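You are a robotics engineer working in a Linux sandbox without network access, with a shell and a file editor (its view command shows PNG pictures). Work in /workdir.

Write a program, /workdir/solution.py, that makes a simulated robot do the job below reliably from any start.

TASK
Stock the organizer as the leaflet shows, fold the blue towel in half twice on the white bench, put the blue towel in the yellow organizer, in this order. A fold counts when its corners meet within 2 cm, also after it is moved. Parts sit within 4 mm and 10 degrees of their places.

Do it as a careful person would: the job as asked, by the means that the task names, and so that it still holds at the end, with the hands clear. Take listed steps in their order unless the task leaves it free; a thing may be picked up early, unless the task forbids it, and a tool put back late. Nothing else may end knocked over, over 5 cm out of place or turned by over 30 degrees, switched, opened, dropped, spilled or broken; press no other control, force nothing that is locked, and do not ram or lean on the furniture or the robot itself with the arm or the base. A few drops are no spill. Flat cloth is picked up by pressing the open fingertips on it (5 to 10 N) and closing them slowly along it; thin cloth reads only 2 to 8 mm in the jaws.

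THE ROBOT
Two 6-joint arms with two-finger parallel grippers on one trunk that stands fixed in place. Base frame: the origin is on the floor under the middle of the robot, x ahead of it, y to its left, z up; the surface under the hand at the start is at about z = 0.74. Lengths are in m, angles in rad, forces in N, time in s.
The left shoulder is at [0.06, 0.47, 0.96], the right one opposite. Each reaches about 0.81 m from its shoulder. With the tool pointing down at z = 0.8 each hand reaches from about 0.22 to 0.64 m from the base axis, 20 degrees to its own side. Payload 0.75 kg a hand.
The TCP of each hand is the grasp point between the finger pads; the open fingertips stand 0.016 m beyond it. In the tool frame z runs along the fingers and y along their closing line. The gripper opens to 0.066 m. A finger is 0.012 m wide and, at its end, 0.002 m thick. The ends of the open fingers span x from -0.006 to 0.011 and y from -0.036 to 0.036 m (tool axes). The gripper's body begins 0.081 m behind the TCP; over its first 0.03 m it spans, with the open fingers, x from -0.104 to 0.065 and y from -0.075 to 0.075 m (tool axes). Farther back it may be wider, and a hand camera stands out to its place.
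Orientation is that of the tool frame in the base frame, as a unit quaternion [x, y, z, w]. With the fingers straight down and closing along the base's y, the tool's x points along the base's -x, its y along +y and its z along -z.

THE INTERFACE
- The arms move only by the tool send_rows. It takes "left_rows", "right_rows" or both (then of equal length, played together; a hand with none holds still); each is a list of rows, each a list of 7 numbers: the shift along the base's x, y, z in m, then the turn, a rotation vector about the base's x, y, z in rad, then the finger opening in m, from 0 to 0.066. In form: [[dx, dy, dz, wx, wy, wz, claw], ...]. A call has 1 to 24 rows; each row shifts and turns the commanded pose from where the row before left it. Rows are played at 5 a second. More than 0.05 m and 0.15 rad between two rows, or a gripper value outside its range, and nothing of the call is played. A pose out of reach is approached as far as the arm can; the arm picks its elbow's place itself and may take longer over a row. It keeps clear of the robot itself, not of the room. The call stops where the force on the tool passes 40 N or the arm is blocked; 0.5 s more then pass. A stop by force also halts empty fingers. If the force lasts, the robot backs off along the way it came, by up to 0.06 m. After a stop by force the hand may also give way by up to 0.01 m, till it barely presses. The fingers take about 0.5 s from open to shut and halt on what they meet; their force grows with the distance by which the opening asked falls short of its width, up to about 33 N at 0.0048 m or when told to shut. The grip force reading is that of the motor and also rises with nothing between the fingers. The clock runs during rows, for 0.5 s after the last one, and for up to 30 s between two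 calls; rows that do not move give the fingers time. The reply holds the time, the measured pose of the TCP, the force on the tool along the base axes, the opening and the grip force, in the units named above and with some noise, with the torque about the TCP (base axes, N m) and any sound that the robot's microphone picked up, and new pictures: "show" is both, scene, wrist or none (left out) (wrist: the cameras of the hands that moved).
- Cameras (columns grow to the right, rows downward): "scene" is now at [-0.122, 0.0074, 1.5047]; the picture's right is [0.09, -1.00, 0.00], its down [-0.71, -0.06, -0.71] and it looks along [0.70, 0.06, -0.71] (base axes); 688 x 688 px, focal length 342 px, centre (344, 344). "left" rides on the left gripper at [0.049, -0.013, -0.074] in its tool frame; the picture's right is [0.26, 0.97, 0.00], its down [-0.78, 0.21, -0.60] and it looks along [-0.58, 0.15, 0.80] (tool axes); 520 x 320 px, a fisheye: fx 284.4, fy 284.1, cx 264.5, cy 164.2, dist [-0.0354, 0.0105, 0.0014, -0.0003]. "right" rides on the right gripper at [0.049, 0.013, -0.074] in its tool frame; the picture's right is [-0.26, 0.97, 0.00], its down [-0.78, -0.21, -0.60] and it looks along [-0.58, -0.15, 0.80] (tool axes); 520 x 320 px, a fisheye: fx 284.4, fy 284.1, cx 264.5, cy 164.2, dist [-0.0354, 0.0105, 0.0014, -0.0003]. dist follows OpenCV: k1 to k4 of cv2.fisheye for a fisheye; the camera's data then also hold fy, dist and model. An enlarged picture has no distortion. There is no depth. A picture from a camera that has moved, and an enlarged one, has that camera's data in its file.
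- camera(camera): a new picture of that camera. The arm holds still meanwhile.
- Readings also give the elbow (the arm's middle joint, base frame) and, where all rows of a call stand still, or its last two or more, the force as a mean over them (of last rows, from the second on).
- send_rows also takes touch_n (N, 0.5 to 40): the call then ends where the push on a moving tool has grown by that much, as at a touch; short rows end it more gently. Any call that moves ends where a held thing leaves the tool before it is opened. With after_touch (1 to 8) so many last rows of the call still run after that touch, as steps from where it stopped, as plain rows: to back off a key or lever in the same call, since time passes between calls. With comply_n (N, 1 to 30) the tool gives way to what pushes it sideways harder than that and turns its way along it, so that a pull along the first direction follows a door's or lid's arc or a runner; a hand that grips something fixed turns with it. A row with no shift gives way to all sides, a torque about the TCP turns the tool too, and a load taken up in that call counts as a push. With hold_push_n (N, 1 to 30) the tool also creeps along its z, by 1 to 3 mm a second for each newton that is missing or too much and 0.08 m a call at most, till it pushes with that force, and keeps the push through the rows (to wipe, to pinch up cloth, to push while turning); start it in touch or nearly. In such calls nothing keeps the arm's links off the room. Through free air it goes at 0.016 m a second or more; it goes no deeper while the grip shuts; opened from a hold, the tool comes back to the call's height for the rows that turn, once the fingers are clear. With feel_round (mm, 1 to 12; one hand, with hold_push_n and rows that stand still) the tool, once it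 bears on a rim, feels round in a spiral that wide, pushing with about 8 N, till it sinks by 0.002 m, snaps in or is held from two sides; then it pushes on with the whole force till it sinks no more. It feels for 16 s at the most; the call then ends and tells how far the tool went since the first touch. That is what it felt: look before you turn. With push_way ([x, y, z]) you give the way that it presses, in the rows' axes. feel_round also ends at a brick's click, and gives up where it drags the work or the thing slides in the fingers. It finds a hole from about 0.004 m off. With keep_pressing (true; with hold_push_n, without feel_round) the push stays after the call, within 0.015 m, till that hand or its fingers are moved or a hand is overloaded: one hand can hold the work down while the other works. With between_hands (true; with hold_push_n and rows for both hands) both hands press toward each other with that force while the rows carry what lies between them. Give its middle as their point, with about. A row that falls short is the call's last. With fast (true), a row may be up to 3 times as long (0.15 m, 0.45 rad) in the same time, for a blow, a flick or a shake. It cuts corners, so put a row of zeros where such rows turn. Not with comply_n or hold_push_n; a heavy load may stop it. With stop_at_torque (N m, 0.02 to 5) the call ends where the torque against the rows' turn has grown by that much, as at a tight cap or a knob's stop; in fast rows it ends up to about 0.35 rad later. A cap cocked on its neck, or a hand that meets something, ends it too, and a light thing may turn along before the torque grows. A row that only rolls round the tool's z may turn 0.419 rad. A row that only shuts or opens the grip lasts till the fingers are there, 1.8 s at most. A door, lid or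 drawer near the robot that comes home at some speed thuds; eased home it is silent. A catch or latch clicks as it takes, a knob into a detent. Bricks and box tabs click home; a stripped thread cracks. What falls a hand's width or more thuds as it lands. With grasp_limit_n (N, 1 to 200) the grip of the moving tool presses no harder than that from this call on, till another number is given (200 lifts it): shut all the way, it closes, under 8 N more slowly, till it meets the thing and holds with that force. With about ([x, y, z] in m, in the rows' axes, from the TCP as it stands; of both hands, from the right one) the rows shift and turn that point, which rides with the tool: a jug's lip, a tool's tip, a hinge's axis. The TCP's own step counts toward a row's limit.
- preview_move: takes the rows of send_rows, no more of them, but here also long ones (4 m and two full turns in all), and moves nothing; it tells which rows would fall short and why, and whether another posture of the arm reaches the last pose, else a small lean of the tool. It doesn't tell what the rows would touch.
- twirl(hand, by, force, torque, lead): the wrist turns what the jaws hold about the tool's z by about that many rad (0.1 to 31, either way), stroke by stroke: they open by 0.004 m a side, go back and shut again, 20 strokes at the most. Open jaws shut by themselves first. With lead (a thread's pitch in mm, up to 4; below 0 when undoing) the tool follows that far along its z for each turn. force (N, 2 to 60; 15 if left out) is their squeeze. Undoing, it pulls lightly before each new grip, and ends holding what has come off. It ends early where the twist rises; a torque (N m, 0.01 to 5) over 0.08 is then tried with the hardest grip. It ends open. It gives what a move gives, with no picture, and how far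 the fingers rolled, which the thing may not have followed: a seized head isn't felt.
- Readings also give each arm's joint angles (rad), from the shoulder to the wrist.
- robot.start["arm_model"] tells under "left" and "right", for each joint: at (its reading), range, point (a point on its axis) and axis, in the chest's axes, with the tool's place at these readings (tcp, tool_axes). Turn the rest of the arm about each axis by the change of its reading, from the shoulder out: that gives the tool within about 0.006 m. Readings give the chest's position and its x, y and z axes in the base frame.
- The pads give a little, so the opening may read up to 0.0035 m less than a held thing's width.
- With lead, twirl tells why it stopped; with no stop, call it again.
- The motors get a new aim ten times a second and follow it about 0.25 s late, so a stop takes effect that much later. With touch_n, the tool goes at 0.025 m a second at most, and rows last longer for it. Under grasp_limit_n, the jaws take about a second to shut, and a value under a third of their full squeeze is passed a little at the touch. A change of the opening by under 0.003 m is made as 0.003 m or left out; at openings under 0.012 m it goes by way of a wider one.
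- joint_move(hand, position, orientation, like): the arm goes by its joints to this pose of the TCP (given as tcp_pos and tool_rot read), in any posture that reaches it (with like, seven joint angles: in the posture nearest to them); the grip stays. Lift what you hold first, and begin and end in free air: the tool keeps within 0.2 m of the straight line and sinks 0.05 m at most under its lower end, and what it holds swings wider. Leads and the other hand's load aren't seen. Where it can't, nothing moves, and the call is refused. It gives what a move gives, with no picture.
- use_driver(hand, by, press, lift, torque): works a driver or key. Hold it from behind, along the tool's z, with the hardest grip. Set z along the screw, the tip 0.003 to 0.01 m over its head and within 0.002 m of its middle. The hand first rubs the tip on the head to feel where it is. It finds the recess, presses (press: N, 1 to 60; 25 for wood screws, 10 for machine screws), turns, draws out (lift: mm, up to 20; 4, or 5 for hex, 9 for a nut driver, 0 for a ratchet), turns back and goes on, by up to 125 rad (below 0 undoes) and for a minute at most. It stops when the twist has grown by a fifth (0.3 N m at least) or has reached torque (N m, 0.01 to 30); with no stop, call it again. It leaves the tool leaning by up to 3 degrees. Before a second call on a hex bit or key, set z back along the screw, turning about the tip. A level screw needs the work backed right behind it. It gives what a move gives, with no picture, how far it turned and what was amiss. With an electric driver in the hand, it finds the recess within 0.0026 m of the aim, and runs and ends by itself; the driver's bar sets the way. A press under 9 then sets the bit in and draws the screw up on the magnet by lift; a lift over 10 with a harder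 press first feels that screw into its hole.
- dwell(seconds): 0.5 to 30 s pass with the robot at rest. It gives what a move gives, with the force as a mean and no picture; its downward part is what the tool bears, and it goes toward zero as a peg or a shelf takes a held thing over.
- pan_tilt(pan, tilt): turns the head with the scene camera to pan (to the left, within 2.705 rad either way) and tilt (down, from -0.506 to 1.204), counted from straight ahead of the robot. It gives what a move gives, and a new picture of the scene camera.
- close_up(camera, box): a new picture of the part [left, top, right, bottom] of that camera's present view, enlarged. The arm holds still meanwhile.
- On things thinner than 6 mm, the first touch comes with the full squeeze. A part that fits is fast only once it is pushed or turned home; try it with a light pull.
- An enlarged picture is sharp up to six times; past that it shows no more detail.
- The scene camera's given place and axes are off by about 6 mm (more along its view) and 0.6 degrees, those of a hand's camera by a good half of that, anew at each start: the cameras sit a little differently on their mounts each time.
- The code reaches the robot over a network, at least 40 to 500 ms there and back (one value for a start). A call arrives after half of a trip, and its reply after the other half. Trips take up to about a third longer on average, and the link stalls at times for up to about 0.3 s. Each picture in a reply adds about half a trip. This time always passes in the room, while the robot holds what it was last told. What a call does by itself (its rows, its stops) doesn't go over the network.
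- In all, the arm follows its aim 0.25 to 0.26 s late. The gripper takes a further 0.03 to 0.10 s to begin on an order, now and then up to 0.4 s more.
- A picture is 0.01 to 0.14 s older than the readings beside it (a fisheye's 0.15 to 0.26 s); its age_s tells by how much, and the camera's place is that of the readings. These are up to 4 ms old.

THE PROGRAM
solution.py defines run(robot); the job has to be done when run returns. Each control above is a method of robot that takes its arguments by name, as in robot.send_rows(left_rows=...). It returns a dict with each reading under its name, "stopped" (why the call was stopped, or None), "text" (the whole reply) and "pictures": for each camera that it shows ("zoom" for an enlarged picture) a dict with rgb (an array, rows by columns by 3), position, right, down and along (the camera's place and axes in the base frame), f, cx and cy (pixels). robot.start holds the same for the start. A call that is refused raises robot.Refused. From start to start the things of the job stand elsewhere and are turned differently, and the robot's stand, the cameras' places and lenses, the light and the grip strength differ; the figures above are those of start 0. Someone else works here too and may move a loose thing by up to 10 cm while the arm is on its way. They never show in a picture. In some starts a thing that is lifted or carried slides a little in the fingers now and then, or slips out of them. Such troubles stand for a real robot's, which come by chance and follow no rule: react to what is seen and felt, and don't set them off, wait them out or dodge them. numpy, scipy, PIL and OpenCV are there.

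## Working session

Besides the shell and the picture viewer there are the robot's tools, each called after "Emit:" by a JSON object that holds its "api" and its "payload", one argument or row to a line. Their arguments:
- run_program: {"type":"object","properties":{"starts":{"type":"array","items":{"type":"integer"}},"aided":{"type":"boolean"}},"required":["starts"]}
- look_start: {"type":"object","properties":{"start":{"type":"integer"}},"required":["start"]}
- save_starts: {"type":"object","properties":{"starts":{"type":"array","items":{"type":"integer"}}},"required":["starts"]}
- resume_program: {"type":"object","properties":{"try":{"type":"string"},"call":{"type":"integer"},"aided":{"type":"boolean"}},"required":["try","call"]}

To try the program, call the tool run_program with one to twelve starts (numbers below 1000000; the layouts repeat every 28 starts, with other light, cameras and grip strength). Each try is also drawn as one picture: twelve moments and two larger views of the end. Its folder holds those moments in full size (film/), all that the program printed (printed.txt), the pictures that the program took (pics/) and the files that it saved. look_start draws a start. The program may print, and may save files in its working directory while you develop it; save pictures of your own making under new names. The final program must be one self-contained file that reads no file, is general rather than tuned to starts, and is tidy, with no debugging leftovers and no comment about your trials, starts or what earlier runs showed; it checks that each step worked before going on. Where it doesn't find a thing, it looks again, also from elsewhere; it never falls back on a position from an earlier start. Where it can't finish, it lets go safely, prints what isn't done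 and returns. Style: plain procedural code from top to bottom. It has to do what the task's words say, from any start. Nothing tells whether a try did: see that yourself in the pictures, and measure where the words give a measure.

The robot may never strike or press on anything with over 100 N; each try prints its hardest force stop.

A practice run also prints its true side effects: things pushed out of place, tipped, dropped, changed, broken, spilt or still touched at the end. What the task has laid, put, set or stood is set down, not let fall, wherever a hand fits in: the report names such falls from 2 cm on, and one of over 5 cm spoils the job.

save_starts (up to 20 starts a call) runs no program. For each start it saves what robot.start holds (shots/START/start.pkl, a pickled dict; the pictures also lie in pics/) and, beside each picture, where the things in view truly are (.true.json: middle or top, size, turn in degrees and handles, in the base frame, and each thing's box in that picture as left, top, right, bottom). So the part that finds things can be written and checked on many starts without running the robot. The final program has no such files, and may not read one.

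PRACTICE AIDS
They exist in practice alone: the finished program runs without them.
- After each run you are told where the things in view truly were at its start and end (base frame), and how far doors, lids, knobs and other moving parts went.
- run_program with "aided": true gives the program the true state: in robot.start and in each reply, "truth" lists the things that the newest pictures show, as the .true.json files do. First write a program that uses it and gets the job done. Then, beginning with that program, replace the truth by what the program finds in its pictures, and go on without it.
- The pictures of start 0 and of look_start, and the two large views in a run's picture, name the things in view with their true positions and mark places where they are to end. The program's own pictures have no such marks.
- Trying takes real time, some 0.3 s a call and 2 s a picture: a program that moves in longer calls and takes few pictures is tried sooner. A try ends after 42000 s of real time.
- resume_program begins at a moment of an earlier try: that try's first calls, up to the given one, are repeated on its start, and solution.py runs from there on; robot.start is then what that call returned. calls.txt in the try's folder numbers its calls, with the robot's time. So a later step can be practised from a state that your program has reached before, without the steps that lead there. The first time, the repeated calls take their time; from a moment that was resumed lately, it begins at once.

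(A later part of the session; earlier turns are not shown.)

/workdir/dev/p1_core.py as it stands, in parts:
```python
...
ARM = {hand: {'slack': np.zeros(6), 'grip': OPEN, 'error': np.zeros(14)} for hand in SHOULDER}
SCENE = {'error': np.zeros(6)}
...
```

```bash
cd /workdir; cat dev/p4_towel.py; cat dev/x_dev.py
```

```text
# ---------------------------------------------------------------- seeing the towel

TOWEL = np.array([0.33, 0.295])
CLOTH = BENCH + 0.002
ROOM = {}


def is_blue(rgb):
    colour = cv2.GaussianBlur(rgb.astype(np.float32), (0, 0), 0.7)
    return (colour[..., 2] > 1.25 * colour[..., 0] + 4) & (colour[..., 2] > 1.05 * colour[..., 1])


def organizer_gap(points, organizer):
    local = (points - organizer['middle']) @ rot_z(organizer['yaw'])[:2, :2]
    outside = np.abs(local) - [0.165, 0.128]
    return norm(np.maximum(outside, 0)) + np.minimum(outside.max(-1), 0)


def survey_room(organizer):
    """Finds the bench's near and left edges."""
    grid = level_grid((0.55, 0.55), 0.42, 0.004)
    colour = sample(SCENE['bench'][0], grid).astype(np.float32) + 1
    grey = colour.mean(2)
    pale = (np.ptp(colour, axis=2) < 0.33 * colour.max(2)) & (grey > 20)
    white = pale & (grey > 0.72 * np.percentile(grey[pale], 70)) | is_blue(colour)
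    seen = grey > 1
    rows = white[:, 30:110].sum(1) > 0.5 * seen[:, 30:110].sum(1)
    columns = white[70:150].sum(0) > 0.5 * seen[70:150].sum(0)
    ROOM['near'] = grid[np.flatnonzero(~rows[:90]).max(initial=0) + 1, 0, 0]
    ROOM['left'] = grid[0, 80 + np.flatnonzero(~columns[80:]).min(initial=len(columns) - 81), 1]
    ROOM['organizer'] = organizer
    ROOM['right'] = organizer['middle'][1] + np.abs(rot_z(organizer['yaw'])[1, :2]) @ [0.165, 0.128]


def room_at(points):
    """How far points are inside the free part of the bench."""
    x, y = points[..., 0], points[..., 1]
    leaflet = np.maximum(y - ROOM['right'] - 0.05, 0.62 - x)
    return np.min([x - ROOM['near'], ROOM['left'] - y, organizer_gap(points, ROOM['organizer']), leaflet], axis=0)


def towel_outline(camera):
    """The outline of the towel on the bench, counterclockwise in steps of 2 mm."""
    grid = level_grid((0.55, 0.42), 0.48, 0.001, CLOTH)
    blue = cv2.morphologyEx(is_blue(sample(camera, grid)).astype(np.uint8), cv2.MORPH_CLOSE, np.ones((3, 3)))
    contours = cv2.findContours(blue, cv2.RETR_EXTERNAL, cv2.CHAIN_APPROX_NONE)[0]
    contour = max(contours, key=cv2.contourArea, default=None)
    if contour is None or cv2.contourArea(contour) < 4000:
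        return None
    points = grid[contour[:, 0, 1], contour[:, 0, 0], :2]
    points = (np.roll(points, 1, 0) + points + np.roll(points, -1, 0)) / 3
    if area_of(points) < 0:
        points = points[::-1]
    along = np.r_[0, np.cumsum(norm(np.diff(points, axis=0)))]
    return np.column_stack([np.interp(np.arange(0, along[-1], 0.002), along, points[:, k]) for k in (0, 1)])


def cross(a, b):
    return a[..., 0] * b[..., 1] - a[..., 1] * b[..., 0]


def area_of(outline):
    return cross(outline, np.roll(outline, -1, 0)).sum() / 2


def centre_of(outline):
    ahead = np.roll(outline, -1, 0)
    return cross(outline, ahead) @ (outline + ahead) / (6 * area_of(outline))


def outline_corners(outline):
    """The points of the outline that can be taken between the fingers, with how much each is like a true corner."""
    ahead, behind = np.roll(outline, -14, 0) - outline, np.roll(outline, 14, 0) - outline
    angles = np.arctan2(cross(ahead, behind), (ahead * behind).sum(1)) % (2 * np.pi)
    found = []
    for index in np.argsort(angles):
        if angles[index] > 2.45:
            break
        if any(norm(outline[index] - other['point']) < 0.04 for other in found):
            continue
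        straight = []
        for way in (1, -1):
            side = outline[(index + way * np.arange(2, 160)) % len(outline)]
            lengths = [n for n in range(8, 158, 6) if np.abs(cross(side[:n] - side[0], unit(side[n] - side[0]))).max() < 0.004]
            straight.append(0.002 * max(lengths, default=4))
        square = np.exp(-((angles[index] - np.pi / 2) / 0.6) ** 2)
        found.append({'point': outline[index], 'inward': unit(unit(ahead[index]) + unit(behind[index])),
                      'angle': angles[index], 'straight': straight,
                      'quality': square * (0.4 + 0.3 * sum(min(length / 0.15, 1) for length in straight))})
    return found


def look_at_towel(robot):
    """Takes the hand out of the way and returns the scene camera's view and the towel's outline."""
    position, axes = tcp('left')
    move_through(robot, 'left', [(at(position, max(position[2], 0.86)), axes), parked('left')], 0.048)
    middle = at(ROOM.get('towel', (0.52, 0.4)), CLOTH)
    for half in (0.25, 0.36, 0.5):
        camera = scene_zoom(robot, middle, half)
        outline = towel_outline(camera)
        if outline is not None:
            middle = at(centre_of(outline), CLOTH)
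            pixels = project(camera, np.column_stack([outline, np.full(len(outline), CLOTH)]))
            if pixels.min() > 4 and (pixels.max(0) < np.subtract(camera['rgb'].shape[1::-1], 5)).all():
                ROOM['towel'] = middle[:2]
                return camera, outline
    raise GiveUp('the towel is not to be seen')


# ---------------------------------------------------------------- handling cloth

def tips_at(point, yaw, lean=0.0):
    """The left hand's pose with its fingertips level and at a point, leaning as little as its reach allows."""
    outward = np.sign(heading(yaw) @ (point - SHOULDER['left'])[:2])
    for tilt in lean + outward * np.arange(0, 0.72, 0.03):
        axes = tool(yaw, tilt)
        position = point - axes @ [0.0025 + 0.006 * np.clip(tilt / 0.1, -1, 1), 0, TIP]
        if reaches('left', position - 0.008 * UP, axes):
            return position, axes
    return None


def within_reach(points, yaws):
    """A quick form of tips_at for many points."""
    out = points - SHOULDER['left'][:2]
    along = np.abs(out[..., 0] * np.cos(yaws) + out[..., 1] * np.sin(yaws))
    across = np.sqrt(np.maximum(norm(out) ** 2 - along ** 2, 0))
    return (np.hypot(np.maximum(along - 0.125, 0), across) < REACH - 0.015) & (norm(out) > 0.2)


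def easy_yaw(point, yaw):
    """Of the two yaws with the same closing line, the one nearer to the arm's own bearing."""
    outward = bearing(point[:2] - SHOULDER['left'][:2])
    return outward + wrap(2 * (yaw - outward)) / 2


def pinch(robot, point, yaw, opening=OPEN, force=7):
    """Presses the open fingertips down round a point and closes them. Tells whether they hold cloth."""
    creep = 0.004 * unit(point - SHOULDER['left'][:2])
    pose = tips_at(at(point - creep, CLOTH), yaw)
    if pose is None:
        return False
    position, axes = pose
    move_through(robot, 'left', [(at(position, 0.84), axes)], 0.048, grip=opening)
    near = (position + 0.008 * UP, axes)
    follow(robot, {'left': line('left', tcp('left'), near, 0.03) + line('left', near, (position - 0.004 * UP, axes), 0.006)})
    hold_still(robot, 'left', [opening] * 3 + list(np.linspace(opening, 0, 6)[1:]) + [0], hold_push_n=force)
    ARM['left']['slack'][1] = 1
    move(robot, 'left', position + 0.012 * UP, axes, 0.008)
    return ARM['left']['width'] > 0.0008


def let_go(robot, opening=0.03):
    hold_still(robot, 'left', [opening])


def trail(hitch, body, way, lengths):
    """A flat thing is dragged by a point, its middle lying at body from there. Returns its turn and its travel."""
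    arm = 1.2 * norm(body)
    before = wrap(bearing(-body) - way)
    after = 2 * np.arctan(np.tan(before / 2) * np.exp(-lengths / arm))
    travel = lengths + arm * np.log(np.cos(before / 2) ** 2 / np.cos(after / 2) ** 2)
    return after - before, travel


def possible_drags(hull, centre, corner):
    """For each drag by this corner that the room allows: its end, the towel's turn and the towel's travel."""
    point, lengths, drags = corner['point'], np.arange(0.04, 0.42, 0.03), []
    grasp = point + 0.024 * corner['inward']
    yaw = easy_yaw(grasp, bearing(corner['inward']))
    if not within_reach(grasp, yaw) or organizer_gap(grasp, ROOM['organizer']) < 0.05 or room_at(grasp) < 0.015:
        return drags
    least = min(room_at(hull).min() - 0.01, 0.0)
    for way in bearing(point - centre) + np.radians(np.arange(-90, 91, 15)):
        turns, travels = trail(grasp, centre - grasp, way, lengths)
        ends = grasp + lengths[:, None] * heading(way)
        c, s = np.cos(turns)[:, None], np.sin(turns)[:, None]
        x, y = (hull - grasp).T
        hulls = ends[:, None] + np.stack([c * x - s * y, s * x + c * y], -1)
        fine = (room_at(hulls).min(1) > least - 0.02) & (room_at(ends) > 0.035) & within_reach(ends, yaw + turns)
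        fine &= organizer_gap(ends, ROOM['organizer']) > 0.075
        for k in range(np.argmin(np.r_[fine, False])):
            drags.append({'grasp': grasp, 'yaw': yaw, 'end': ends[k], 'turn': turns[k], 'travel': travels[k], 'way': way,
                          'hull': hulls[k], 'body': centre - grasp})
    return drags


def carried(drag, points):
    return drag['end'] + (points - drag['grasp']) @ rot_z(drag['turn'])[:2, :2].T


def plan_drag(outline, history):
    """The drag that pulls out the most cloth, also counting the best one that it leaves room for."""
    hull = cv2.convexHull(outline.astype(np.float32))[:, 0]
    hull = cv2.approxPolyDP(hull, 0.006, True)[:, 0].astype(float)
    centre, corners = centre_of(outline), outline_corners(outline)
    for corner in corners:
        out = unit(corner['point'] - centre)
        corner['short'] = max(norm(TOWEL) - np.ptp(hull @ out), 0)
        stale = sum(weight * max(out @ way, 0) ** 4 for way, weight in history)
        corner['worth'] = corner['quality'] / (1 + 3 * stale)

    def gain(corner, drag):
        return corner['worth'] * min(drag['travel'], 1.6 * corner['short'] + 0.02, 0.28) * (1 - 0.25 * abs(drag['turn']))

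    best = (0, None)
    for corner in corners:
        drags = sorted(possible_drags(hull, centre, corner), key=lambda drag: -gain(corner, drag))
        for drag in drags[:12] + drags[12::6]:
            later = [0]
            for other in corners:
                if other is not corner and other['worth'] > 0.3 * max(c['worth'] for c in corners):
                    moved = dict(other, point=carried(drag, other['point']), inward=rot_z(drag['turn'])[:2, :2] @ other['inward'])
                    later += [gain(other, d) for d in possible_drags(drag['hull'], carried(drag, centre), moved)]
            score = gain(corner, drag) + 0.6 * max(later) + 0.1 * min(room_at(drag['hull']).min(), 0)
            if score > best[0]:
                best = (score, drag)
    return best[1]


def drag_towel(robot, drag):
    if not pinch(robot, drag['grasp'], drag['yaw']):
        let_go(robot)
        return False
    length, path = norm(drag['end'] - drag['grasp']), []
    for gone in np.linspace(0, length, int(length / 0.025) + 2)[1:]:
        turn = trail(drag['grasp'], drag['body'], drag['way'], gone)[0]
        height = CLOTH + min(0.012, 0.004 + 0.2 * (length - gone))
        path.append(tips_at(at(drag['grasp'] + gone * heading(drag['way']), height), drag['yaw'] + turn))
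    follow(robot, {'left': [pose for pose in path if pose is not None]})
    let_go(robot)
    ROOM['towel'] = carried(drag, drag['grasp'] + drag['body'])
    return True

import pickle, os, time, json
LOG=[]; TRUTH={}
_note=note
def note(reply):
    if reply.get('truth'):
        for t in reply['truth']:
            if 'nipple' not in t['name'] and 'centre' in t: TRUTH[t['name']]=t
        TRUTH['all']=reply['truth']
    if 'time' in reply: TRUTH['time']=reply['time']
    return _note(reply)
def log(*a):
    with open('log.txt','a') as f: print('%.0f'%TRUTH.get('time',0),*a,file=f)
np.set_printoptions(precision=4,suppress=True,linewidth=200)
def start_no(): return int(os.getcwd().split('start')[-1].split('_')[0])
def cached_calibrate(robot):
    note(robot.start); fn='/workdir/cache/cal%d.pkl'%start_no()
    if os.path.exists(fn):
        follow(robot, {hand: line(hand, tcp(hand), parked(hand), 0.045) for hand in ARM})
        pic = note(robot.pan_tilt(pan=0.08, tilt=0.85))['pictures']['scene']
        A,S,V=pickle.load(open(fn,'rb')); SCENE.update(S); SCENE['picture']=pic
        for h in ARM: ARM[h]['error']=A[h]['error']; ARM[h]['fingers']=A[h]['fingers']
        return V
    t0=time.time(); V=calibrate(robot); log('cal',time.time()-t0,[len(V[h]) for h in V],SCENE['error'],[ARM[h]['error'] for h in ARM])
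    pickle.dump((ARM,SCENE,V),open(fn,'wb')); pickle.dump(TRUTH,open(fn.replace('cal','truth'),'wb'))
    follow(robot, {hand: line(hand, tcp(hand), (tcp(hand)[0]+[0,0,0.1],tool(0)), 0.045) for hand in ARM})
    follow(robot, {hand: line(hand, tcp(hand), parked(hand), 0.045) for hand in ARM})
    return V
def corners(): return np.array(TRUTH['blue towel']['own_corners'])

_send=send
def send(robot,commands,grips,**o):
    r=_send(robot,commands,grips,**o)
    if r['stopped']: log('  STOP',r['stopped'][:90])
    return r
SHOT=[0]
def snap(cam,tag,arrows=(),mid=(0.54,0.48),half=0.34):
    g=level_grid(mid,half,0.001,0.743); im=sample(cam,g)[::-1,::-1,::-1].copy()
    px=lambda q:(int((mid[1]+half-q[1])*1e3),int((mid[0]+half-q[0])*1e3))
    for k,p in enumerate(corners()):
        u=px(on_level(cam['pos'],unit(p-cam['pos']),0.743))
        cv2.circle(im,u,3,(0,0,255),1); cv2.putText(im,'%d:%d'%(k,round((p[2]-0.74)*1e3)),(u[0]+5,u[1]),0,0.7,(0,0,255),2)
    for a,b in arrows: cv2.arrowedLine(im,px(a),px(b),(0,160,0),2,tipLength=0.08)
    cv2.putText(im,'s%d.%d %s %.2f'%(start_no(),SHOT[0],tag,TRUTH['blue towel']['lies_open']),(5,36),0,1.2,(0,100,0),3)
    cv2.imwrite('top%02d.png'%SHOT[0],im); pickle.dump((cam,TRUTH['blue towel']),open('top%02d.pkl'%SHOT[0],'wb')); SHOT[0]+=1
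    log('TOP',SHOT[0]-1,tag,TRUTH['blue towel']['lies_open'],corners().ravel())
def truth_box():
    o=TRUTH['yellow organizer']; a=np.radians(o['yaw']+90)
    return {'middle':np.array(o['centre'][:2]),'yaw':a}
```

```bash
cd /workdir; cat dev/x_fold.py; cat dev/e5.py; cat dev/b.sh dev/mock.py
```

```text
def tips():
    p, a = tcp('left'); return p + a @ [0.0025, 0, TIP]
def variant():
    q = json.load(open('/workdir/dev/queue.json')); v = q.pop(0)
    if '/tmp/mock' not in os.getcwd(): json.dump(q, open('/workdir/dev/queue.json', 'w'))
    log('VARIANT', v); return v
def resumed(robot):
    note(robot.start); A, S, V = pickle.load(open('/workdir/cache/cal%d.pkl' % start_no(), 'rb')); SCENE.update(S)
    for h in ARM: ARM[h]['error'] = A[h]['error']; ARM[h]['fingers'] = A[h]['fingers']
    TRUTH.update({k: v for k, v in pickle.load(open('/workdir/cache/truth%d.pkl' % start_no(), 'rb')).items() if k not in TRUTH})
    note(robot.dwell(seconds=0.5)); survey_room(truth_box())
def nearest_corner(outline, p):
    return min(outline_corners(outline), key=lambda c: norm(c['point'] - p[:2]))
OFFS = []
def tc(): return corners() + (at(np.median(OFFS, 0), 0) if OFFS else 0)
def learn_offset(outline):
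    for p in corners():
        c = nearest_corner(outline, p)
        if p[2] < 0.7425 and abs(c['angle'] - 1.57) < 0.25 and norm(c['point'] - p[:2]) < 0.018: OFFS.append(c['point'] - 0.002 * c['inward'] - p[:2])
def mm(v): return (np.asarray(v) * 1e3).round().astype(int).ravel().tolist()
def best_way(point, bis, spread=0.8):
    def cost(w):
        p = tips_at(at(point, CLOTH), easy_yaw(point, bearing(w) + np.pi / 2))
        return 9 if p is None else np.arccos(-p[1][2, 2]) + 0.3 * np.arccos(min(1, w @ bis))
    return min([rot_z(a * spread)[:2, :2] @ bis for a in (0, 0.4, -0.4, 0.7, -0.7, 1, -1)], key=cost)
def nip(robot, inner, way, opening=0.04, force=7, yaw=None, z=CLOTH):
    """inner finger on inner; way = from the outer to the inner finger. Returns yaw."""
    yaw = easy_yaw(inner, bearing(way) + np.pi / 2) if yaw is None else yaw
    pose = tips_at(at(inner - opening / 2 * way, z), yaw)
    if pose is None: log('  unreachable'); return None
    position, axes = pose
    move_through(robot, 'left', [(at(position, 0.83), axes), (position + 0.04 * UP, axes)], 0.048, grip=opening, show='wrist')
    move(robot, 'left', position + 0.010 * UP, axes, 0.02)
    err = at(tcp('left')[0] - position, 0)
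    follow(robot, {'left': line('left', tcp('left'), (position - 0.004 * UP - 0.5 * err, axes), 0.007)})
    hold_still(robot, 'left', [opening] * 2 + [0.66 * opening, 0.33 * opening, 0], hold_push_n=force)
    p, a = tcp('left'); ARM['left']['slack'][1] = 1
    move(robot, 'left', at(p, position[2] + 0.012), axes, 0.008, grip=0, show='wrist')
    k = np.argmin(norm(tc() - tips())); log('   nip w', ARM['left']['width'], 'corner', k, mm(tc()[k] - tips()), 'err', mm(err), 'tilt %.2f' % np.arccos(-axes[2, 2]))
    if ARM['left']['width'] > 0.0008: return yaw
    let_go(robot); move(robot, 'left', at(p, 0.81), axes)
def lead_cloth(robot, points, yaw0, yaw1, step=0.025, **o):
    pts = np.vstack([tips(), points]); s = np.r_[0, np.cumsum(norm(np.diff(pts, axis=0)))]
    path = [tips_at(np.array([np.interp(t * s[-1], s, pts[:, k]) for k in range(3)]), yaw0 + t * (yaw1 - yaw0)) for t in np.linspace(0, 1, int(max(s[-1] / step, abs(yaw1 - yaw0) / 0.13)) + 2)[1:]]
    if any(p is None for p in path): log('   path out of reach', sum(p is None for p in path), len(path))
    path = [p for p in path if p is not None]
    if path: follow(robot, {'left': path}, **o)
def release(robot, opening=0.02, **o):
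    hold_still(robot, 'left', [opening]); p, a = tcp('left'); move(robot, 'left', p + 0.04 * UP, a, 0.02, **o)
def fit_rect(outline, anchors=()):
    best = (-9e9,)
    for ang in np.radians(np.arange(0, 180, 1.5)):
        R = rot_z(ang)[:2, :2]; L = outline[::3] @ R; lo, hi = L.min(0), L.max(0)
        for x0 in (lo[0] + 0.002, hi[0] - 0.002 - TOWEL[0]):
            for y0 in (lo[1] + 0.002, hi[1] - 0.002 - TOWEL[1]):
                mid = np.array([x0, y0]) + TOWEL / 2; d = (np.abs(L - mid) - TOWEL / 2).max(1)
                box = (mid + TOWEL / 2 * [[-1, -1], [1, -1], [1, 1], [-1, 1]]) @ R.T
                sc = np.exp(-(d / 0.008) ** 2).sum() - (d > 0.012).sum() - sum(400 * min(norm(box - a).min(), 0.08) for a in anchors)
                if sc > best[0]: best = (sc, box)
    return best[1]

def untuck(robot, outline, goal, mode):
    k = np.argmin(norm(outline - goal)); p = outline[k]; w = norm(p - goal)
    t = unit(outline[(k + 12) % len(outline)] - outline[k - 12]); way = np.array([-t[1], t[0]])
    h = np.clip(w + 0.04, 0.08, 0.16); a, b = [(0.5, 0.5), (0.8, 1.0), (0.3, 0.9)][mode]
    log('  untuck', mm(p), 'w', mm(w), 'mode', mode); way2 = best_way(p, way, 0.5)
    yaw = nip(robot, p + 0.032 * way, way2, OPEN)
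    if yaw is None: return
    g = tips()[:2]
    lead_cloth(robot, [at(g + a * h * way, CLOTH + h)], yaw, yaw, show='both'); log('   up', mm(tc()))
    lead_cloth(robot, [at(g + b * h * way, CLOTH + 0.015)], yaw, yaw); release(robot, 0.04)
def pull(robot, p, bis, goal, out, extra):
    way = best_way(p, bis); yaw = nip(robot, p + 0.019 * bis, way)
    if yaw is None: return
    g = tips()[:2]; e = goal + extra * out; d = norm(goal - g); h = 0.012 + 0.5 * d * (d > 0.03)
    y1 = yaw + wrap(2 * (bearing(best_way(e, -out)) - bearing(way))) / 2
    lead_cloth(robot, [at(0.6 * g + 0.4 * goal, CLOTH + h), at(goal, CLOTH + 0.012 + 0.15 * d), at(e, CLOTH + 0.006)], yaw, y1); release(robot)
def flatten(robot, s):
    history = []
    for it in range(11):
        cam, outline = look_at_towel(robot); learn_offset(outline); A = area_of(outline) / TOWEL.prod(); T = tc()
        seen = on_level(cam['pos'], unit(T - cam['pos']), CLOTH)[:, :2]
        near = [nearest_corner(outline, p) for p in seen]; free = [norm(c['point'] - p) < 0.014 and c['angle'] < 2.1 for c, p in zip(near, seen)]
        if A < 0.58 or sum(free) < 2:
            d = plan_drag(outline, history); snap(cam, 'drag', [] if d is None else [(d['grasp'], d['end'])])
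            if d is None: return False
            ok = drag_towel(robot, d); M = rot_z(d['turn'] if ok else 0)[:2, :2]
            history = [(M @ w, 0.55 * k) for w, k in history] + [(M @ unit(-d['body']), 1.0)]; continue
        box = fit_rect(outline, T[free, :2]); mid = box.mean(0)
        box = min([np.roll(box[::w], r, 0) for r in range(4) for w in (1, -1)], key=lambda b: (norm(b - T[:, :2]) * (0.3 + np.array(free))).sum())
        gap = norm(box - T[:, :2]); log('area %.2f' % A, 'free', np.array(free) * 1, 'gap', mm(gap), 'room', mm(room_at(box)))
        if all(free) and gap.max() < 0.014 and A > 0.955: snap(cam, 'flat'); return True
        hidden = [k for k in range(4) if not free[k] and T[k, 2] < 0.7425 and cv2.pointPolygonTest(outline.astype(np.float32), tuple(map(float, T[k, :2])), True) > 0.006]
        loose = [k for k in range(4) if k not in hidden and gap[k] > 0.035]
        if hidden and not loose:
            k = max(hidden, key=lambda k: gap[k]); snap(cam, 'untuck', [(box[k], mid)]); untuck(robot, outline, box[k], s % 3)
        else:
            k = max([k for k in range(4) if k not in hidden], key=lambda k: gap[k] + 0.05 * norm(T[k, :2] - mid) * 0)
            out = unit(box[k] - mid); extra = 0.04
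            while extra > 0 and (room_at(box[k] + extra * out) < 0.02 or norm(box[k] + extra * out - SHOULDER['left'][:2]) > 0.68): extra -= 0.01
            snap(cam, 'pull', [(T[k, :2], box[k] + extra * out)])
            pull(robot, T[k, :2], near[k]['inward'] if free[k] else unit(T[:, :2].mean(0) - T[k, :2]), box[k], out, extra)
    cam, outline = look_at_towel(robot); snap(cam, 'end'); return False
def hem_dirs(j, other):
    T = tc()[:, :2]; ex = unit(T[other] - T[j]); ey = np.array([-ex[1], ex[0]])
    return ex, ey * np.sign(ey @ (np.array(TRUTH['blue towel']['centre'][:2]) - T[j]))
def lay(robot, k, j, other, bis, first, slope, peel, opening=0.04):
    T = tc(); way = best_way(T[k, :2], bis)
    for t in range(2):
        yaw = nip(robot, tc()[k, :2] + (0.018 + 0.003 * t) * bis, way, opening)
        if yaw is not None: break
    else: return
    ex, u = hem_dirs(j, other); g = tips()[:2]; L = norm(tc()[j, :2] - g)
    y1 = yaw + wrap(bearing(best_way(tc()[j, :2], unit(ex + u))) - bearing(-way if first else way)); out = bearing(tc()[j, :2] - SHOULDER['left'][:2])
    if abs(y1 - out) > 2.6: y1 -= np.sign(y1 - out) * np.pi
    h = 0.46 * L if first else peel
    if first: lead_cloth(robot, [at(g + 0.5 * (tc()[j, :2] - g), CLOTH + h)], yaw, (yaw + y1) / 2, show='both'); yaw = (yaw + y1) / 2
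    else: lead_cloth(robot, [at(g + 0.5 * h * u, CLOTH + h)], yaw, yaw, show='both')
    log('    top', mm(tc()))
    for z in ([0.9 * h, 0.6 * h, 0.3 * h, 0.007] if first else [h, 0.5 * h, 0.007]):
        ex, u = hem_dirs(j, other)
        lead_cloth(robot, [at(tc()[j, :2] + slope * (z - 0.007) * u + 0.002 * (ex + u), CLOTH + z)], yaw, y1, show='both' if z > 0.05 else 'wrist'); yaw = y1
        log('    z', mm(z), mm(tc()))
    release(robot, show='wrist')
def fold(robot, s):
    T = tc()[:, :2]; opts = []
    for a in range(4):
        for w in (1, -1):
            A, B, C, D = [(a + w * i) % 4 for i in range(4)]; u = unit(T[D] - T[A]); S = SHOULDER['left'][:2]
            later = np.array([T[D] + 0.06 * u, T[C] - 0.03 * u, (T[A] + T[D]) / 2 + 0.04 * unit(T[A] - T[B])])
            cost = sum(3 * max(norm(p - S) - 0.58, 0) for p in (T[A], later[0], later[1])) + 3 * np.maximum(0.02 - room_at(later), 0).sum() + 0.5 * norm(T[D] - T[A])
            opts.append((cost, A, B, C, D))
    cost, A, B, C, D = min(opts); log('FOLD', cost, A, B, C, D); slope = [0.3, 0.6][s % 2]
    lay(robot, A, D, C, unit(unit(T[B] - T[A]) + unit(T[D] - T[A])), True, slope, 0)
    for it in range(5):
        cam, outline = look_at_towel(robot); T = tc(); gaps = norm(T[[A, B]] - T[[D, C]]); log('GAPS', mm(gaps)); snap(cam, 'g%d,%d' % tuple(mm(gaps)))
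        if gaps.max() < 0.013 or it == 4: break
        k, j, o, m = (A, D, C, B) if gaps[0] > gaps[1] else (B, C, D, A)
        ex = unit(T[m, :2] - T[k, :2]); u = hem_dirs(j, o)[1]; ey = np.array([-ex[1], ex[0]]); ey *= np.sign(ey @ u)
        lay(robot, k, j, o, unit(ex + ey), False, slope, np.clip(0.04 + gaps.max() * 0.8, 0.05, 0.12), 0.032)
    if gaps.max() > 0.022: return
    T = tc()[:, :2]; S = SHOULDER['left'][:2]
    if norm(T[D] - S) > norm(T[C] - S): A, B, C, D = B, A, D, C
    ex, u = hem_dirs(D, C); bis = unit(ex + u); p = (T[A] + T[D]) / 2; way = best_way(p, bis)
    yaw = nip(robot, p + 0.026 * bis, way, 0.056)
    if yaw is None: return
    g = tips()[:2]; L = norm(T[C] - g); y1 = yaw + wrap(bearing(best_way(T[C], unit(u - ex))) - bearing(-way)); out = bearing(T[C] - S)
    if abs(y1 - out) > 2.6: y1 -= np.sign(y1 - out) * np.pi
    lead_cloth(robot, [at((g + T[C]) / 2, CLOTH + 0.46 * L)], yaw, (yaw + y1) / 2, show='both'); yaw = (yaw + y1) / 2; log('    top', mm(tc()))
    for z in (0.12, 0.08, 0.04, 0.012):
        e = tc()[[B, C], :2].mean(0); back = unit(np.array(TRUTH['blue towel']['centre'][:2]) - e); back = unit(rot_z(0.42 * np.sign(cross(u, -ex)))[:2, :2] @ back)
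        lead_cloth(robot, [at(e + slope * (z - 0.012) * back + 0.006 * unit(u - ex), CLOTH + z)], yaw, y1, show='wrist'); yaw = y1; log('    z', mm(z), mm(tc()))
    release(robot, show='wrist'); cam, outline = look_at_towel(robot); T = tc(); gap = norm(T[:, None] - T[None]).max(); log('ALL', mm(gap)); snap(cam, 'all%d' % mm(gap)[0])
def run(robot):
    cached_calibrate(robot); s = start_no(); survey_room(truth_box())
    if flatten(robot, s) or '/tmp/mock' in os.getcwd(): fold(robot, s)
#!/bin/bash
# b.sh expfile : build solution.py from the parts + dev helpers + experiment
cd /workdir; cat dev/p[0-8]_*.py dev/x_*.py dev/$1 > solution.py
# mock.py start : dry-runs solution.py with a kinematic robot and stored pictures (catches python errors / row limits)
import sys,os,pickle,json,runpy,copy,glob,numpy as np,cv2
from scipy.spatial.transform import Rotation as Rot
s=int(sys.argv[1]); S=pickle.load(open(f'/workdir/shots/{s}/start.pkl','rb'))
S['truth']=json.load(open(f'/workdir/shots/{s}/pics/000_scene.true.json'))['things']+[{'name':'yellow organizer','top':[0.5,0,0.744],'yaw':-90}]
class Refused(Exception): pass
class Robot:
    Refused=Refused
    def __init__(s):
        s.start=S; s.t=0; s.n=0; s.pics=0
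        s.P={h:[np.array(S[h+'_tcp_pos']),Rot.from_quat(S[h+'_tool_rot']),0.066] for h in('left','right')}
    def reply(s,show=()):
        s.n+=1
        if s.n>3000: raise SystemExit('too many calls')
        r={k:v for k,v in S.items() if k!='pictures'}; r.update(time=s.t,stopped=None,text='',pictures={})
        for h,(p,R,g) in s.P.items(): r.update({h+'_tcp_pos':list(p),h+'_tool_rot':list(R.as_quat()),h+'_grip_width':max(g,float(os.environ.get('W',0.002)))})
        for c in show:
            P=dict(S['pictures'][c]); s.pics+=1
            if c!='scene':
                M=s.P[c][1]*Rot.from_quat(S[c+'_tool_rot']).inv()
                P['position']=s.P[c][0]+M.apply(np.array(P['position'])-S[c+'_tcp_pos'])
                for k in('right','down','along'): P[k]=M.apply(np.array(P[k]))
            r['pictures'][c]=P
        return r
    def send_rows(s,left_rows=None,right_rows=None,show=None,fast=False,**kw):
        bad=set(kw)-{'touch_n','hold_push_n','feel_round','grasp_limit_n','comply_n','push_way','after_touch','about','keep_pressing'}; assert not bad,bad
        json.dumps([left_rows,right_rows,kw]); hs=[]
        for h,rows in(('left',left_rows),('right',right_rows)):
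            if rows is None: continue
            assert 1<=len(rows)<=24; hs.append(h); k=3 if fast else 1
            for r in rows:
                assert np.linalg.norm(r[:3])<=0.05*k and np.linalg.norm(r[3:6])<=0.15*k and 0<=r[6]<=0.066,r
                s.P[h]=[s.P[h][0]+r[:3],Rot.from_rotvec(r[3:6])*s.P[h][1],r[6]]
            n=len(rows)
        s.t+=0.2*n+0.8
        return s.reply({None:[],'none':[],'wrist':hs,'scene':['scene'],'both':hs+['scene']}[show])
    def pan_tilt(s,pan,tilt): return s.reply(['scene'])
    def camera(s,camera): return s.reply([camera])
    def dwell(s,seconds): s.t+=seconds; return s.reply()
    def close_up(s,camera,box):
        P=s.reply([camera])['pictures'][camera]; l,t,r,b=box; assert r>l>=0 and b>t>=0,box
        N=688 if camera=='scene' else 520; k=N/max(r-l,b-t)
        P['rgb']=cv2.resize(P['rgb'][t:b,l:r],None,fx=k,fy=k,interpolation=cv2.INTER_CUBIC); P.update(f=P['f']*k,cx=(P['cx']-l)*k,cy=(P['cy']-t)*k); P.pop('dist',None); P.pop('fy',None)
        return {'pictures':{'zoom':P},'stopped':None,'text':'','truth':S['truth']}
d=f'/tmp/mock/999_start{s}'; os.system(f'rm -rf {d}; mkdir -p {d}'); os.chdir(d)
R=Robot(); runpy.run_path('/workdir/solution.py')['run'](R); print('mock ok: calls',R.n,'sim s',round(R.t),'pics',R.pics)
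```

View /workdir/start0/pics/000_scene.png

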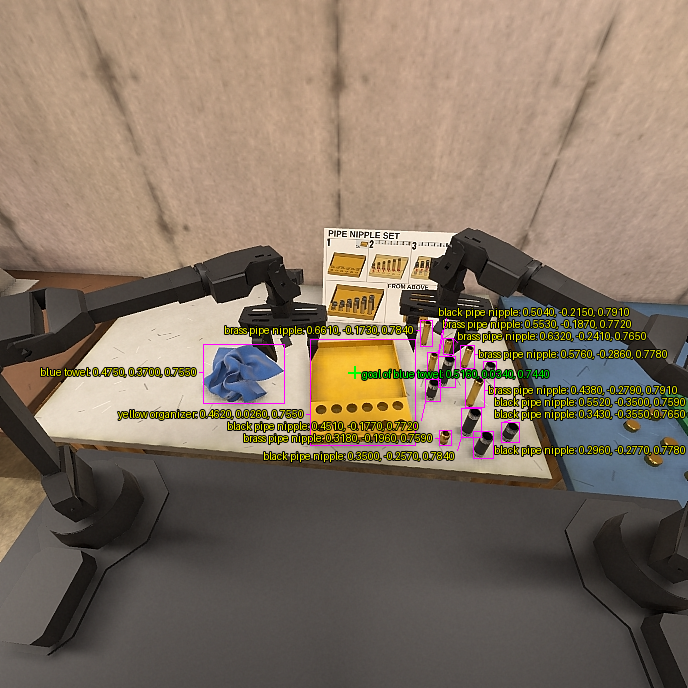

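```bash
cd /workdir; python3 -c "
import json
d=json.load(open('shots/0/pics/000_scene.true.json'))
for t in d['things']: print(json.dumps(t))
print({k:v for k,v in d.items() if k!='things'})
"; ls cache shots/0 shots/0/pics; ls runs/018_start0 runs/018_start0/pics | head -60
```

```text
{"name": "yellow organizer", "centre": [0.462, 0.026, 0.755], "size": [0.256, 0.33, 0.03], "yaw": -81.0, "tilt": 0, "foot_top_z": [0.74, 0.77], "box": [310, 339, 415, 445]}
{"name": "brass pipe nipple", "centre": [0.318, -0.196, 0.759], "size": [0.021, 0.021, 0.038], "yaw": -177.0, "tilt": 0, "foot_top_z": [0.74, 0.778], "box": [439, 430, 451, 445]}
{"name": "brass pipe nipple", "centre": [0.632, -0.241, 0.765], "size": [0.021, 0.021, 0.051], "yaw": 127.0, "tilt": 0, "foot_top_z": [0.74, 0.791], "box": [443, 338, 453, 354]}
{"name": "brass pipe nipple", "centre": [0.553, -0.187, 0.772], "size": [0.021, 0.021, 0.064], "yaw": 106.0, "tilt": 0, "foot_top_z": [0.74, 0.803], "box": [427, 352, 438, 372]}
{"name": "brass pipe nipple", "centre": [0.576, -0.286, 0.778], "size": [0.021, 0.021, 0.076], "yaw": -31.0, "tilt": 0, "foot_top_z": [0.74, 0.816], "box": [460, 345, 474, 368]}
{"name": "brass pipe nipple", "centre": [0.661, -0.173, 0.784], "size": [0.021, 0.021, 0.089], "yaw": -54.0, "tilt": 0, "foot_top_z": [0.74, 0.829], "box": [420, 320, 432, 346]}
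{"name": "brass pipe nipple", "centre": [0.438, -0.279, 0.791], "size": [0.021, 0.021, 0.102], "yaw": -87.0, "tilt": 0, "foot_top_z": [0.74, 0.842], "box": [465, 377, 484, 407]}
{"name": "black pipe nipple", "centre": [0.552, -0.35, 0.759], "size": [0.026, 0.026, 0.038], "yaw": -84.0, "tilt": 0, "foot_top_z": [0.74, 0.778], "box": [483, 361, 496, 377]}
{"name": "black pipe nipple", "centre": [0.343, -0.355, 0.765], "size": [0.026, 0.026, 0.051], "yaw": -179.0, "tilt": 0, "foot_top_z": [0.74, 0.791], "box": [501, 422, 519, 442]}
{"name": "black pipe nipple", "centre": [0.451, -0.177, 0.772], "size": [0.026, 0.026, 0.064], "yaw": -65.0, "tilt": 0, "foot_top_z": [0.74, 0.803], "box": [425, 379, 440, 401]}
{"name": "black pipe nipple", "centre": [0.296, -0.277, 0.778], "size": [0.026, 0.026, 0.076], "yaw": 66.0, "tilt": 0, "foot_top_z": [0.74, 0.816], "box": [473, 431, 493, 458]}
{"name": "black pipe nipple", "centre": [0.35, -0.257, 0.784], "size": [0.026, 0.026, 0.089], "yaw": 119.0, "tilt": 0, "foot_top_z": [0.74, 0.829], "box": [461, 408, 481, 437]}
{"name": "black pipe nipple", "centre": [0.504, -0.215, 0.791], "size": [0.026, 0.026, 0.102], "yaw": 176.0, "tilt": 0, "foot_top_z": [0.74, 0.842], "box": [438, 356, 455, 387]}
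{"name": "blue towel", "centre": [0.475, 0.37, 0.755], "corners": [[0.405, 0.427, 0.752], [0.422, 0.272, 0.741], [0.533, 0.271, 0.741], [0.585, 0.468, 0.741]], "top_z": 0.798, "own_corners": [[0.439, 0.372, 0.741], [0.402, 0.289, 0.764], [0.508, 0.244, 0.741], [0.585, 0.468, 0.741]], "lies_open": 0.36, "box": [203, 344, 284, 403]}
{"name": "white bench", "top": [0.595, 0.215, 0.74], "size": [1.28, 0.68], "yaw": -90.0}
{"name": "yellow organizer", "top": [0.516, 0.034, 0.744], "size": [0.246, 0.212], "yaw": -81.0}
{'time_s': 0.0}
cache:
cal0.pkl
cal1.pkl
cal2.pkl
cal3.pkl
cal4.pkl
cal6.pkl
cal7.pkl
cal8.pkl
truth0.pkl
truth1.pkl
truth2.pkl
truth3.pkl
truth4.pkl
truth6.pkl
truth7.pkl
truth8.pkl

shots/0:
pics
start.pkl

shots/0/pics:
000_left.json
000_left.png
000_left.true.json
000_right.json
000_right.png
000_right.true.json
000_scene.json
000_scene.png
000_scene.true.json
runs/018_start0:
calls.txt
film
film.png
log.txt
pics
printed.txt
solution.py
top00.pkl
top00.png
top01.pkl
top01.png
top02.pkl
top02.png
top03.pkl
top03.png
top04.pkl
top04.png
top05.pkl
top05.png
top06.pkl
top06.png
top07.pkl
top07.png
top08.pkl
top08.png
top09.pkl
top09.png
top10.pkl
top10.png
top11.pkl
top11.png

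runs/018_start0/pics:
000_left.json
000_left.png
000_right.json
000_right.png
000_scene.json
000_scene.png
002_scene.json
002_scene.png
004_zoom.json
004_zoom.png
015_zoom.json
015_zoom.png
016_left.json
016_left.png
022_left.json
022_left.png
029_zoom.json
029_zoom.png
030_zoom.json
030_zoom.png
041_zoom.json
041_zoom.png
052_zoom.json
052_zoom.png
053_left.json
053_left.png
```

```bash
cd /workdir; mkdir -p view; cat > dev/v1.py <<'E'
import sys,pickle,cv2,numpy as np
s=int(sys.argv[1]); A,S,V=pickle.load(open(f'cache/cal{s}.pkl','rb'))
ims=[c['rgb'] for c in S['bench'][1:]]; print([i.shape for i in ims],[c['f'] for c in S['bench']])
top=np.hstack([cv2.copyMakeBorder(i,0,688-i.shape[0],0,780-i.shape[1],0) for i in ims])
w=[c['rgb'] for c in V['right'][:9]]
grid=np.vstack([np.hstack(w[i:i+3]) for i in (0,3,6)])
cv2.imwrite('view/a.png',np.vstack([top,grid])[...,::-1])
E
python3 dev/v1.py 7
```

```text
[(688, 688, 3), (688, 688, 3)] [1153.2, 1129.5, 1101.3]
```

View /workdir/view/a.png

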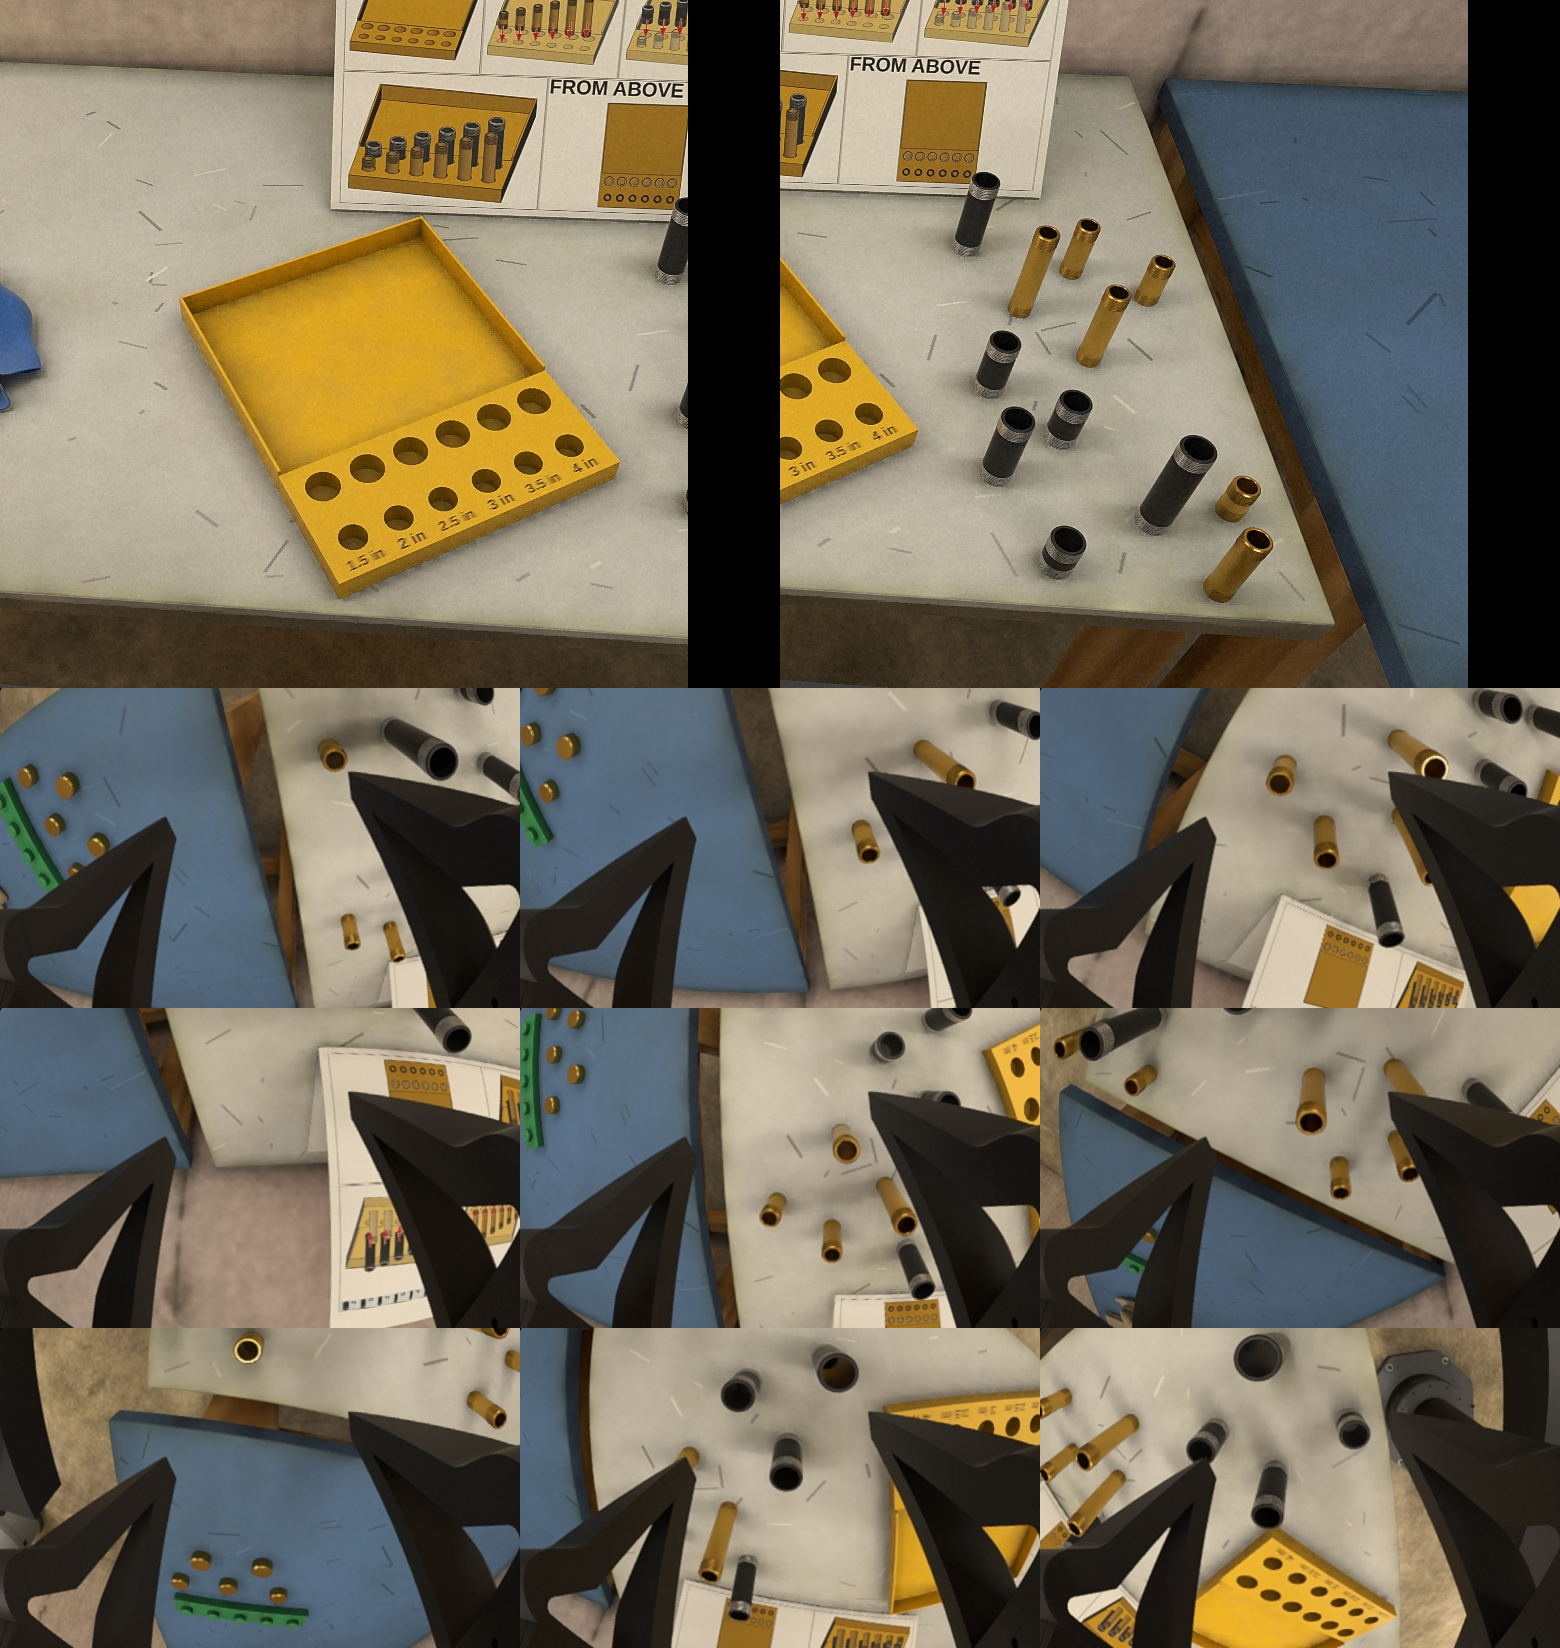

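```bash
cd /workdir; cat > dev/lib.py <<'E'
import sys,pickle,glob,json
exec(open('/workdir/dev/p1_core.py').read())
np.set_printoptions(precision=4,suppress=True,linewidth=200)
def load(s):
    A,S,V=pickle.load(open(f'/workdir/cache/cal{s}.pkl','rb')); SCENE.update(S)
    for h in ARM: ARM[h].update(A[h])
    T=json.load(open(f'/workdir/shots/{s%28}/pics/000_scene.true.json'))['things']
    return V,T
def sheet(ims,cols,fn='/workdir/view/a.png'):
    h=max(i.shape[0] for i in ims); w=max(i.shape[1] for i in ims)
    ims=[cv2.copyMakeBorder(np.ascontiguousarray(i),0,h-i.shape[0],0,w-i.shape[1],0) for i in ims]; ims+=[ims[0]*0]*(-len(ims)%cols)
    cv2.imwrite(fn,np.vstack([np.hstack(ims[i:i+cols]) for i in range(0,len(ims),cols)])[...,::-1])
E
cat > dev/v2.py <<'E'
exec(open('/workdir/dev/lib.py').read())
ims=[]
for s in (0,1,2,3,4,6,7,8):
    V,T=load(s); c=SCENE['bench'][2]
    ims.append(cv2.resize(c['rgb'][80:680,20:620],None,fx=0.66,fy=0.66,interpolation=cv2.INTER_AREA))
V,T=load(7)
for k,(x,y) in ((0,(370,20)),(2,(330,20)),(7,(200,0)),(8,(170,100))):
    ims.append(cv2.resize(V['right'][k]['rgb'][y:y+132,x:x+132],None,fx=3,fy=3,interpolation=cv2.INTER_CUBIC))
sheet(ims,4)
E
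python3 dev/v2.py
```

```text
(no output)
```

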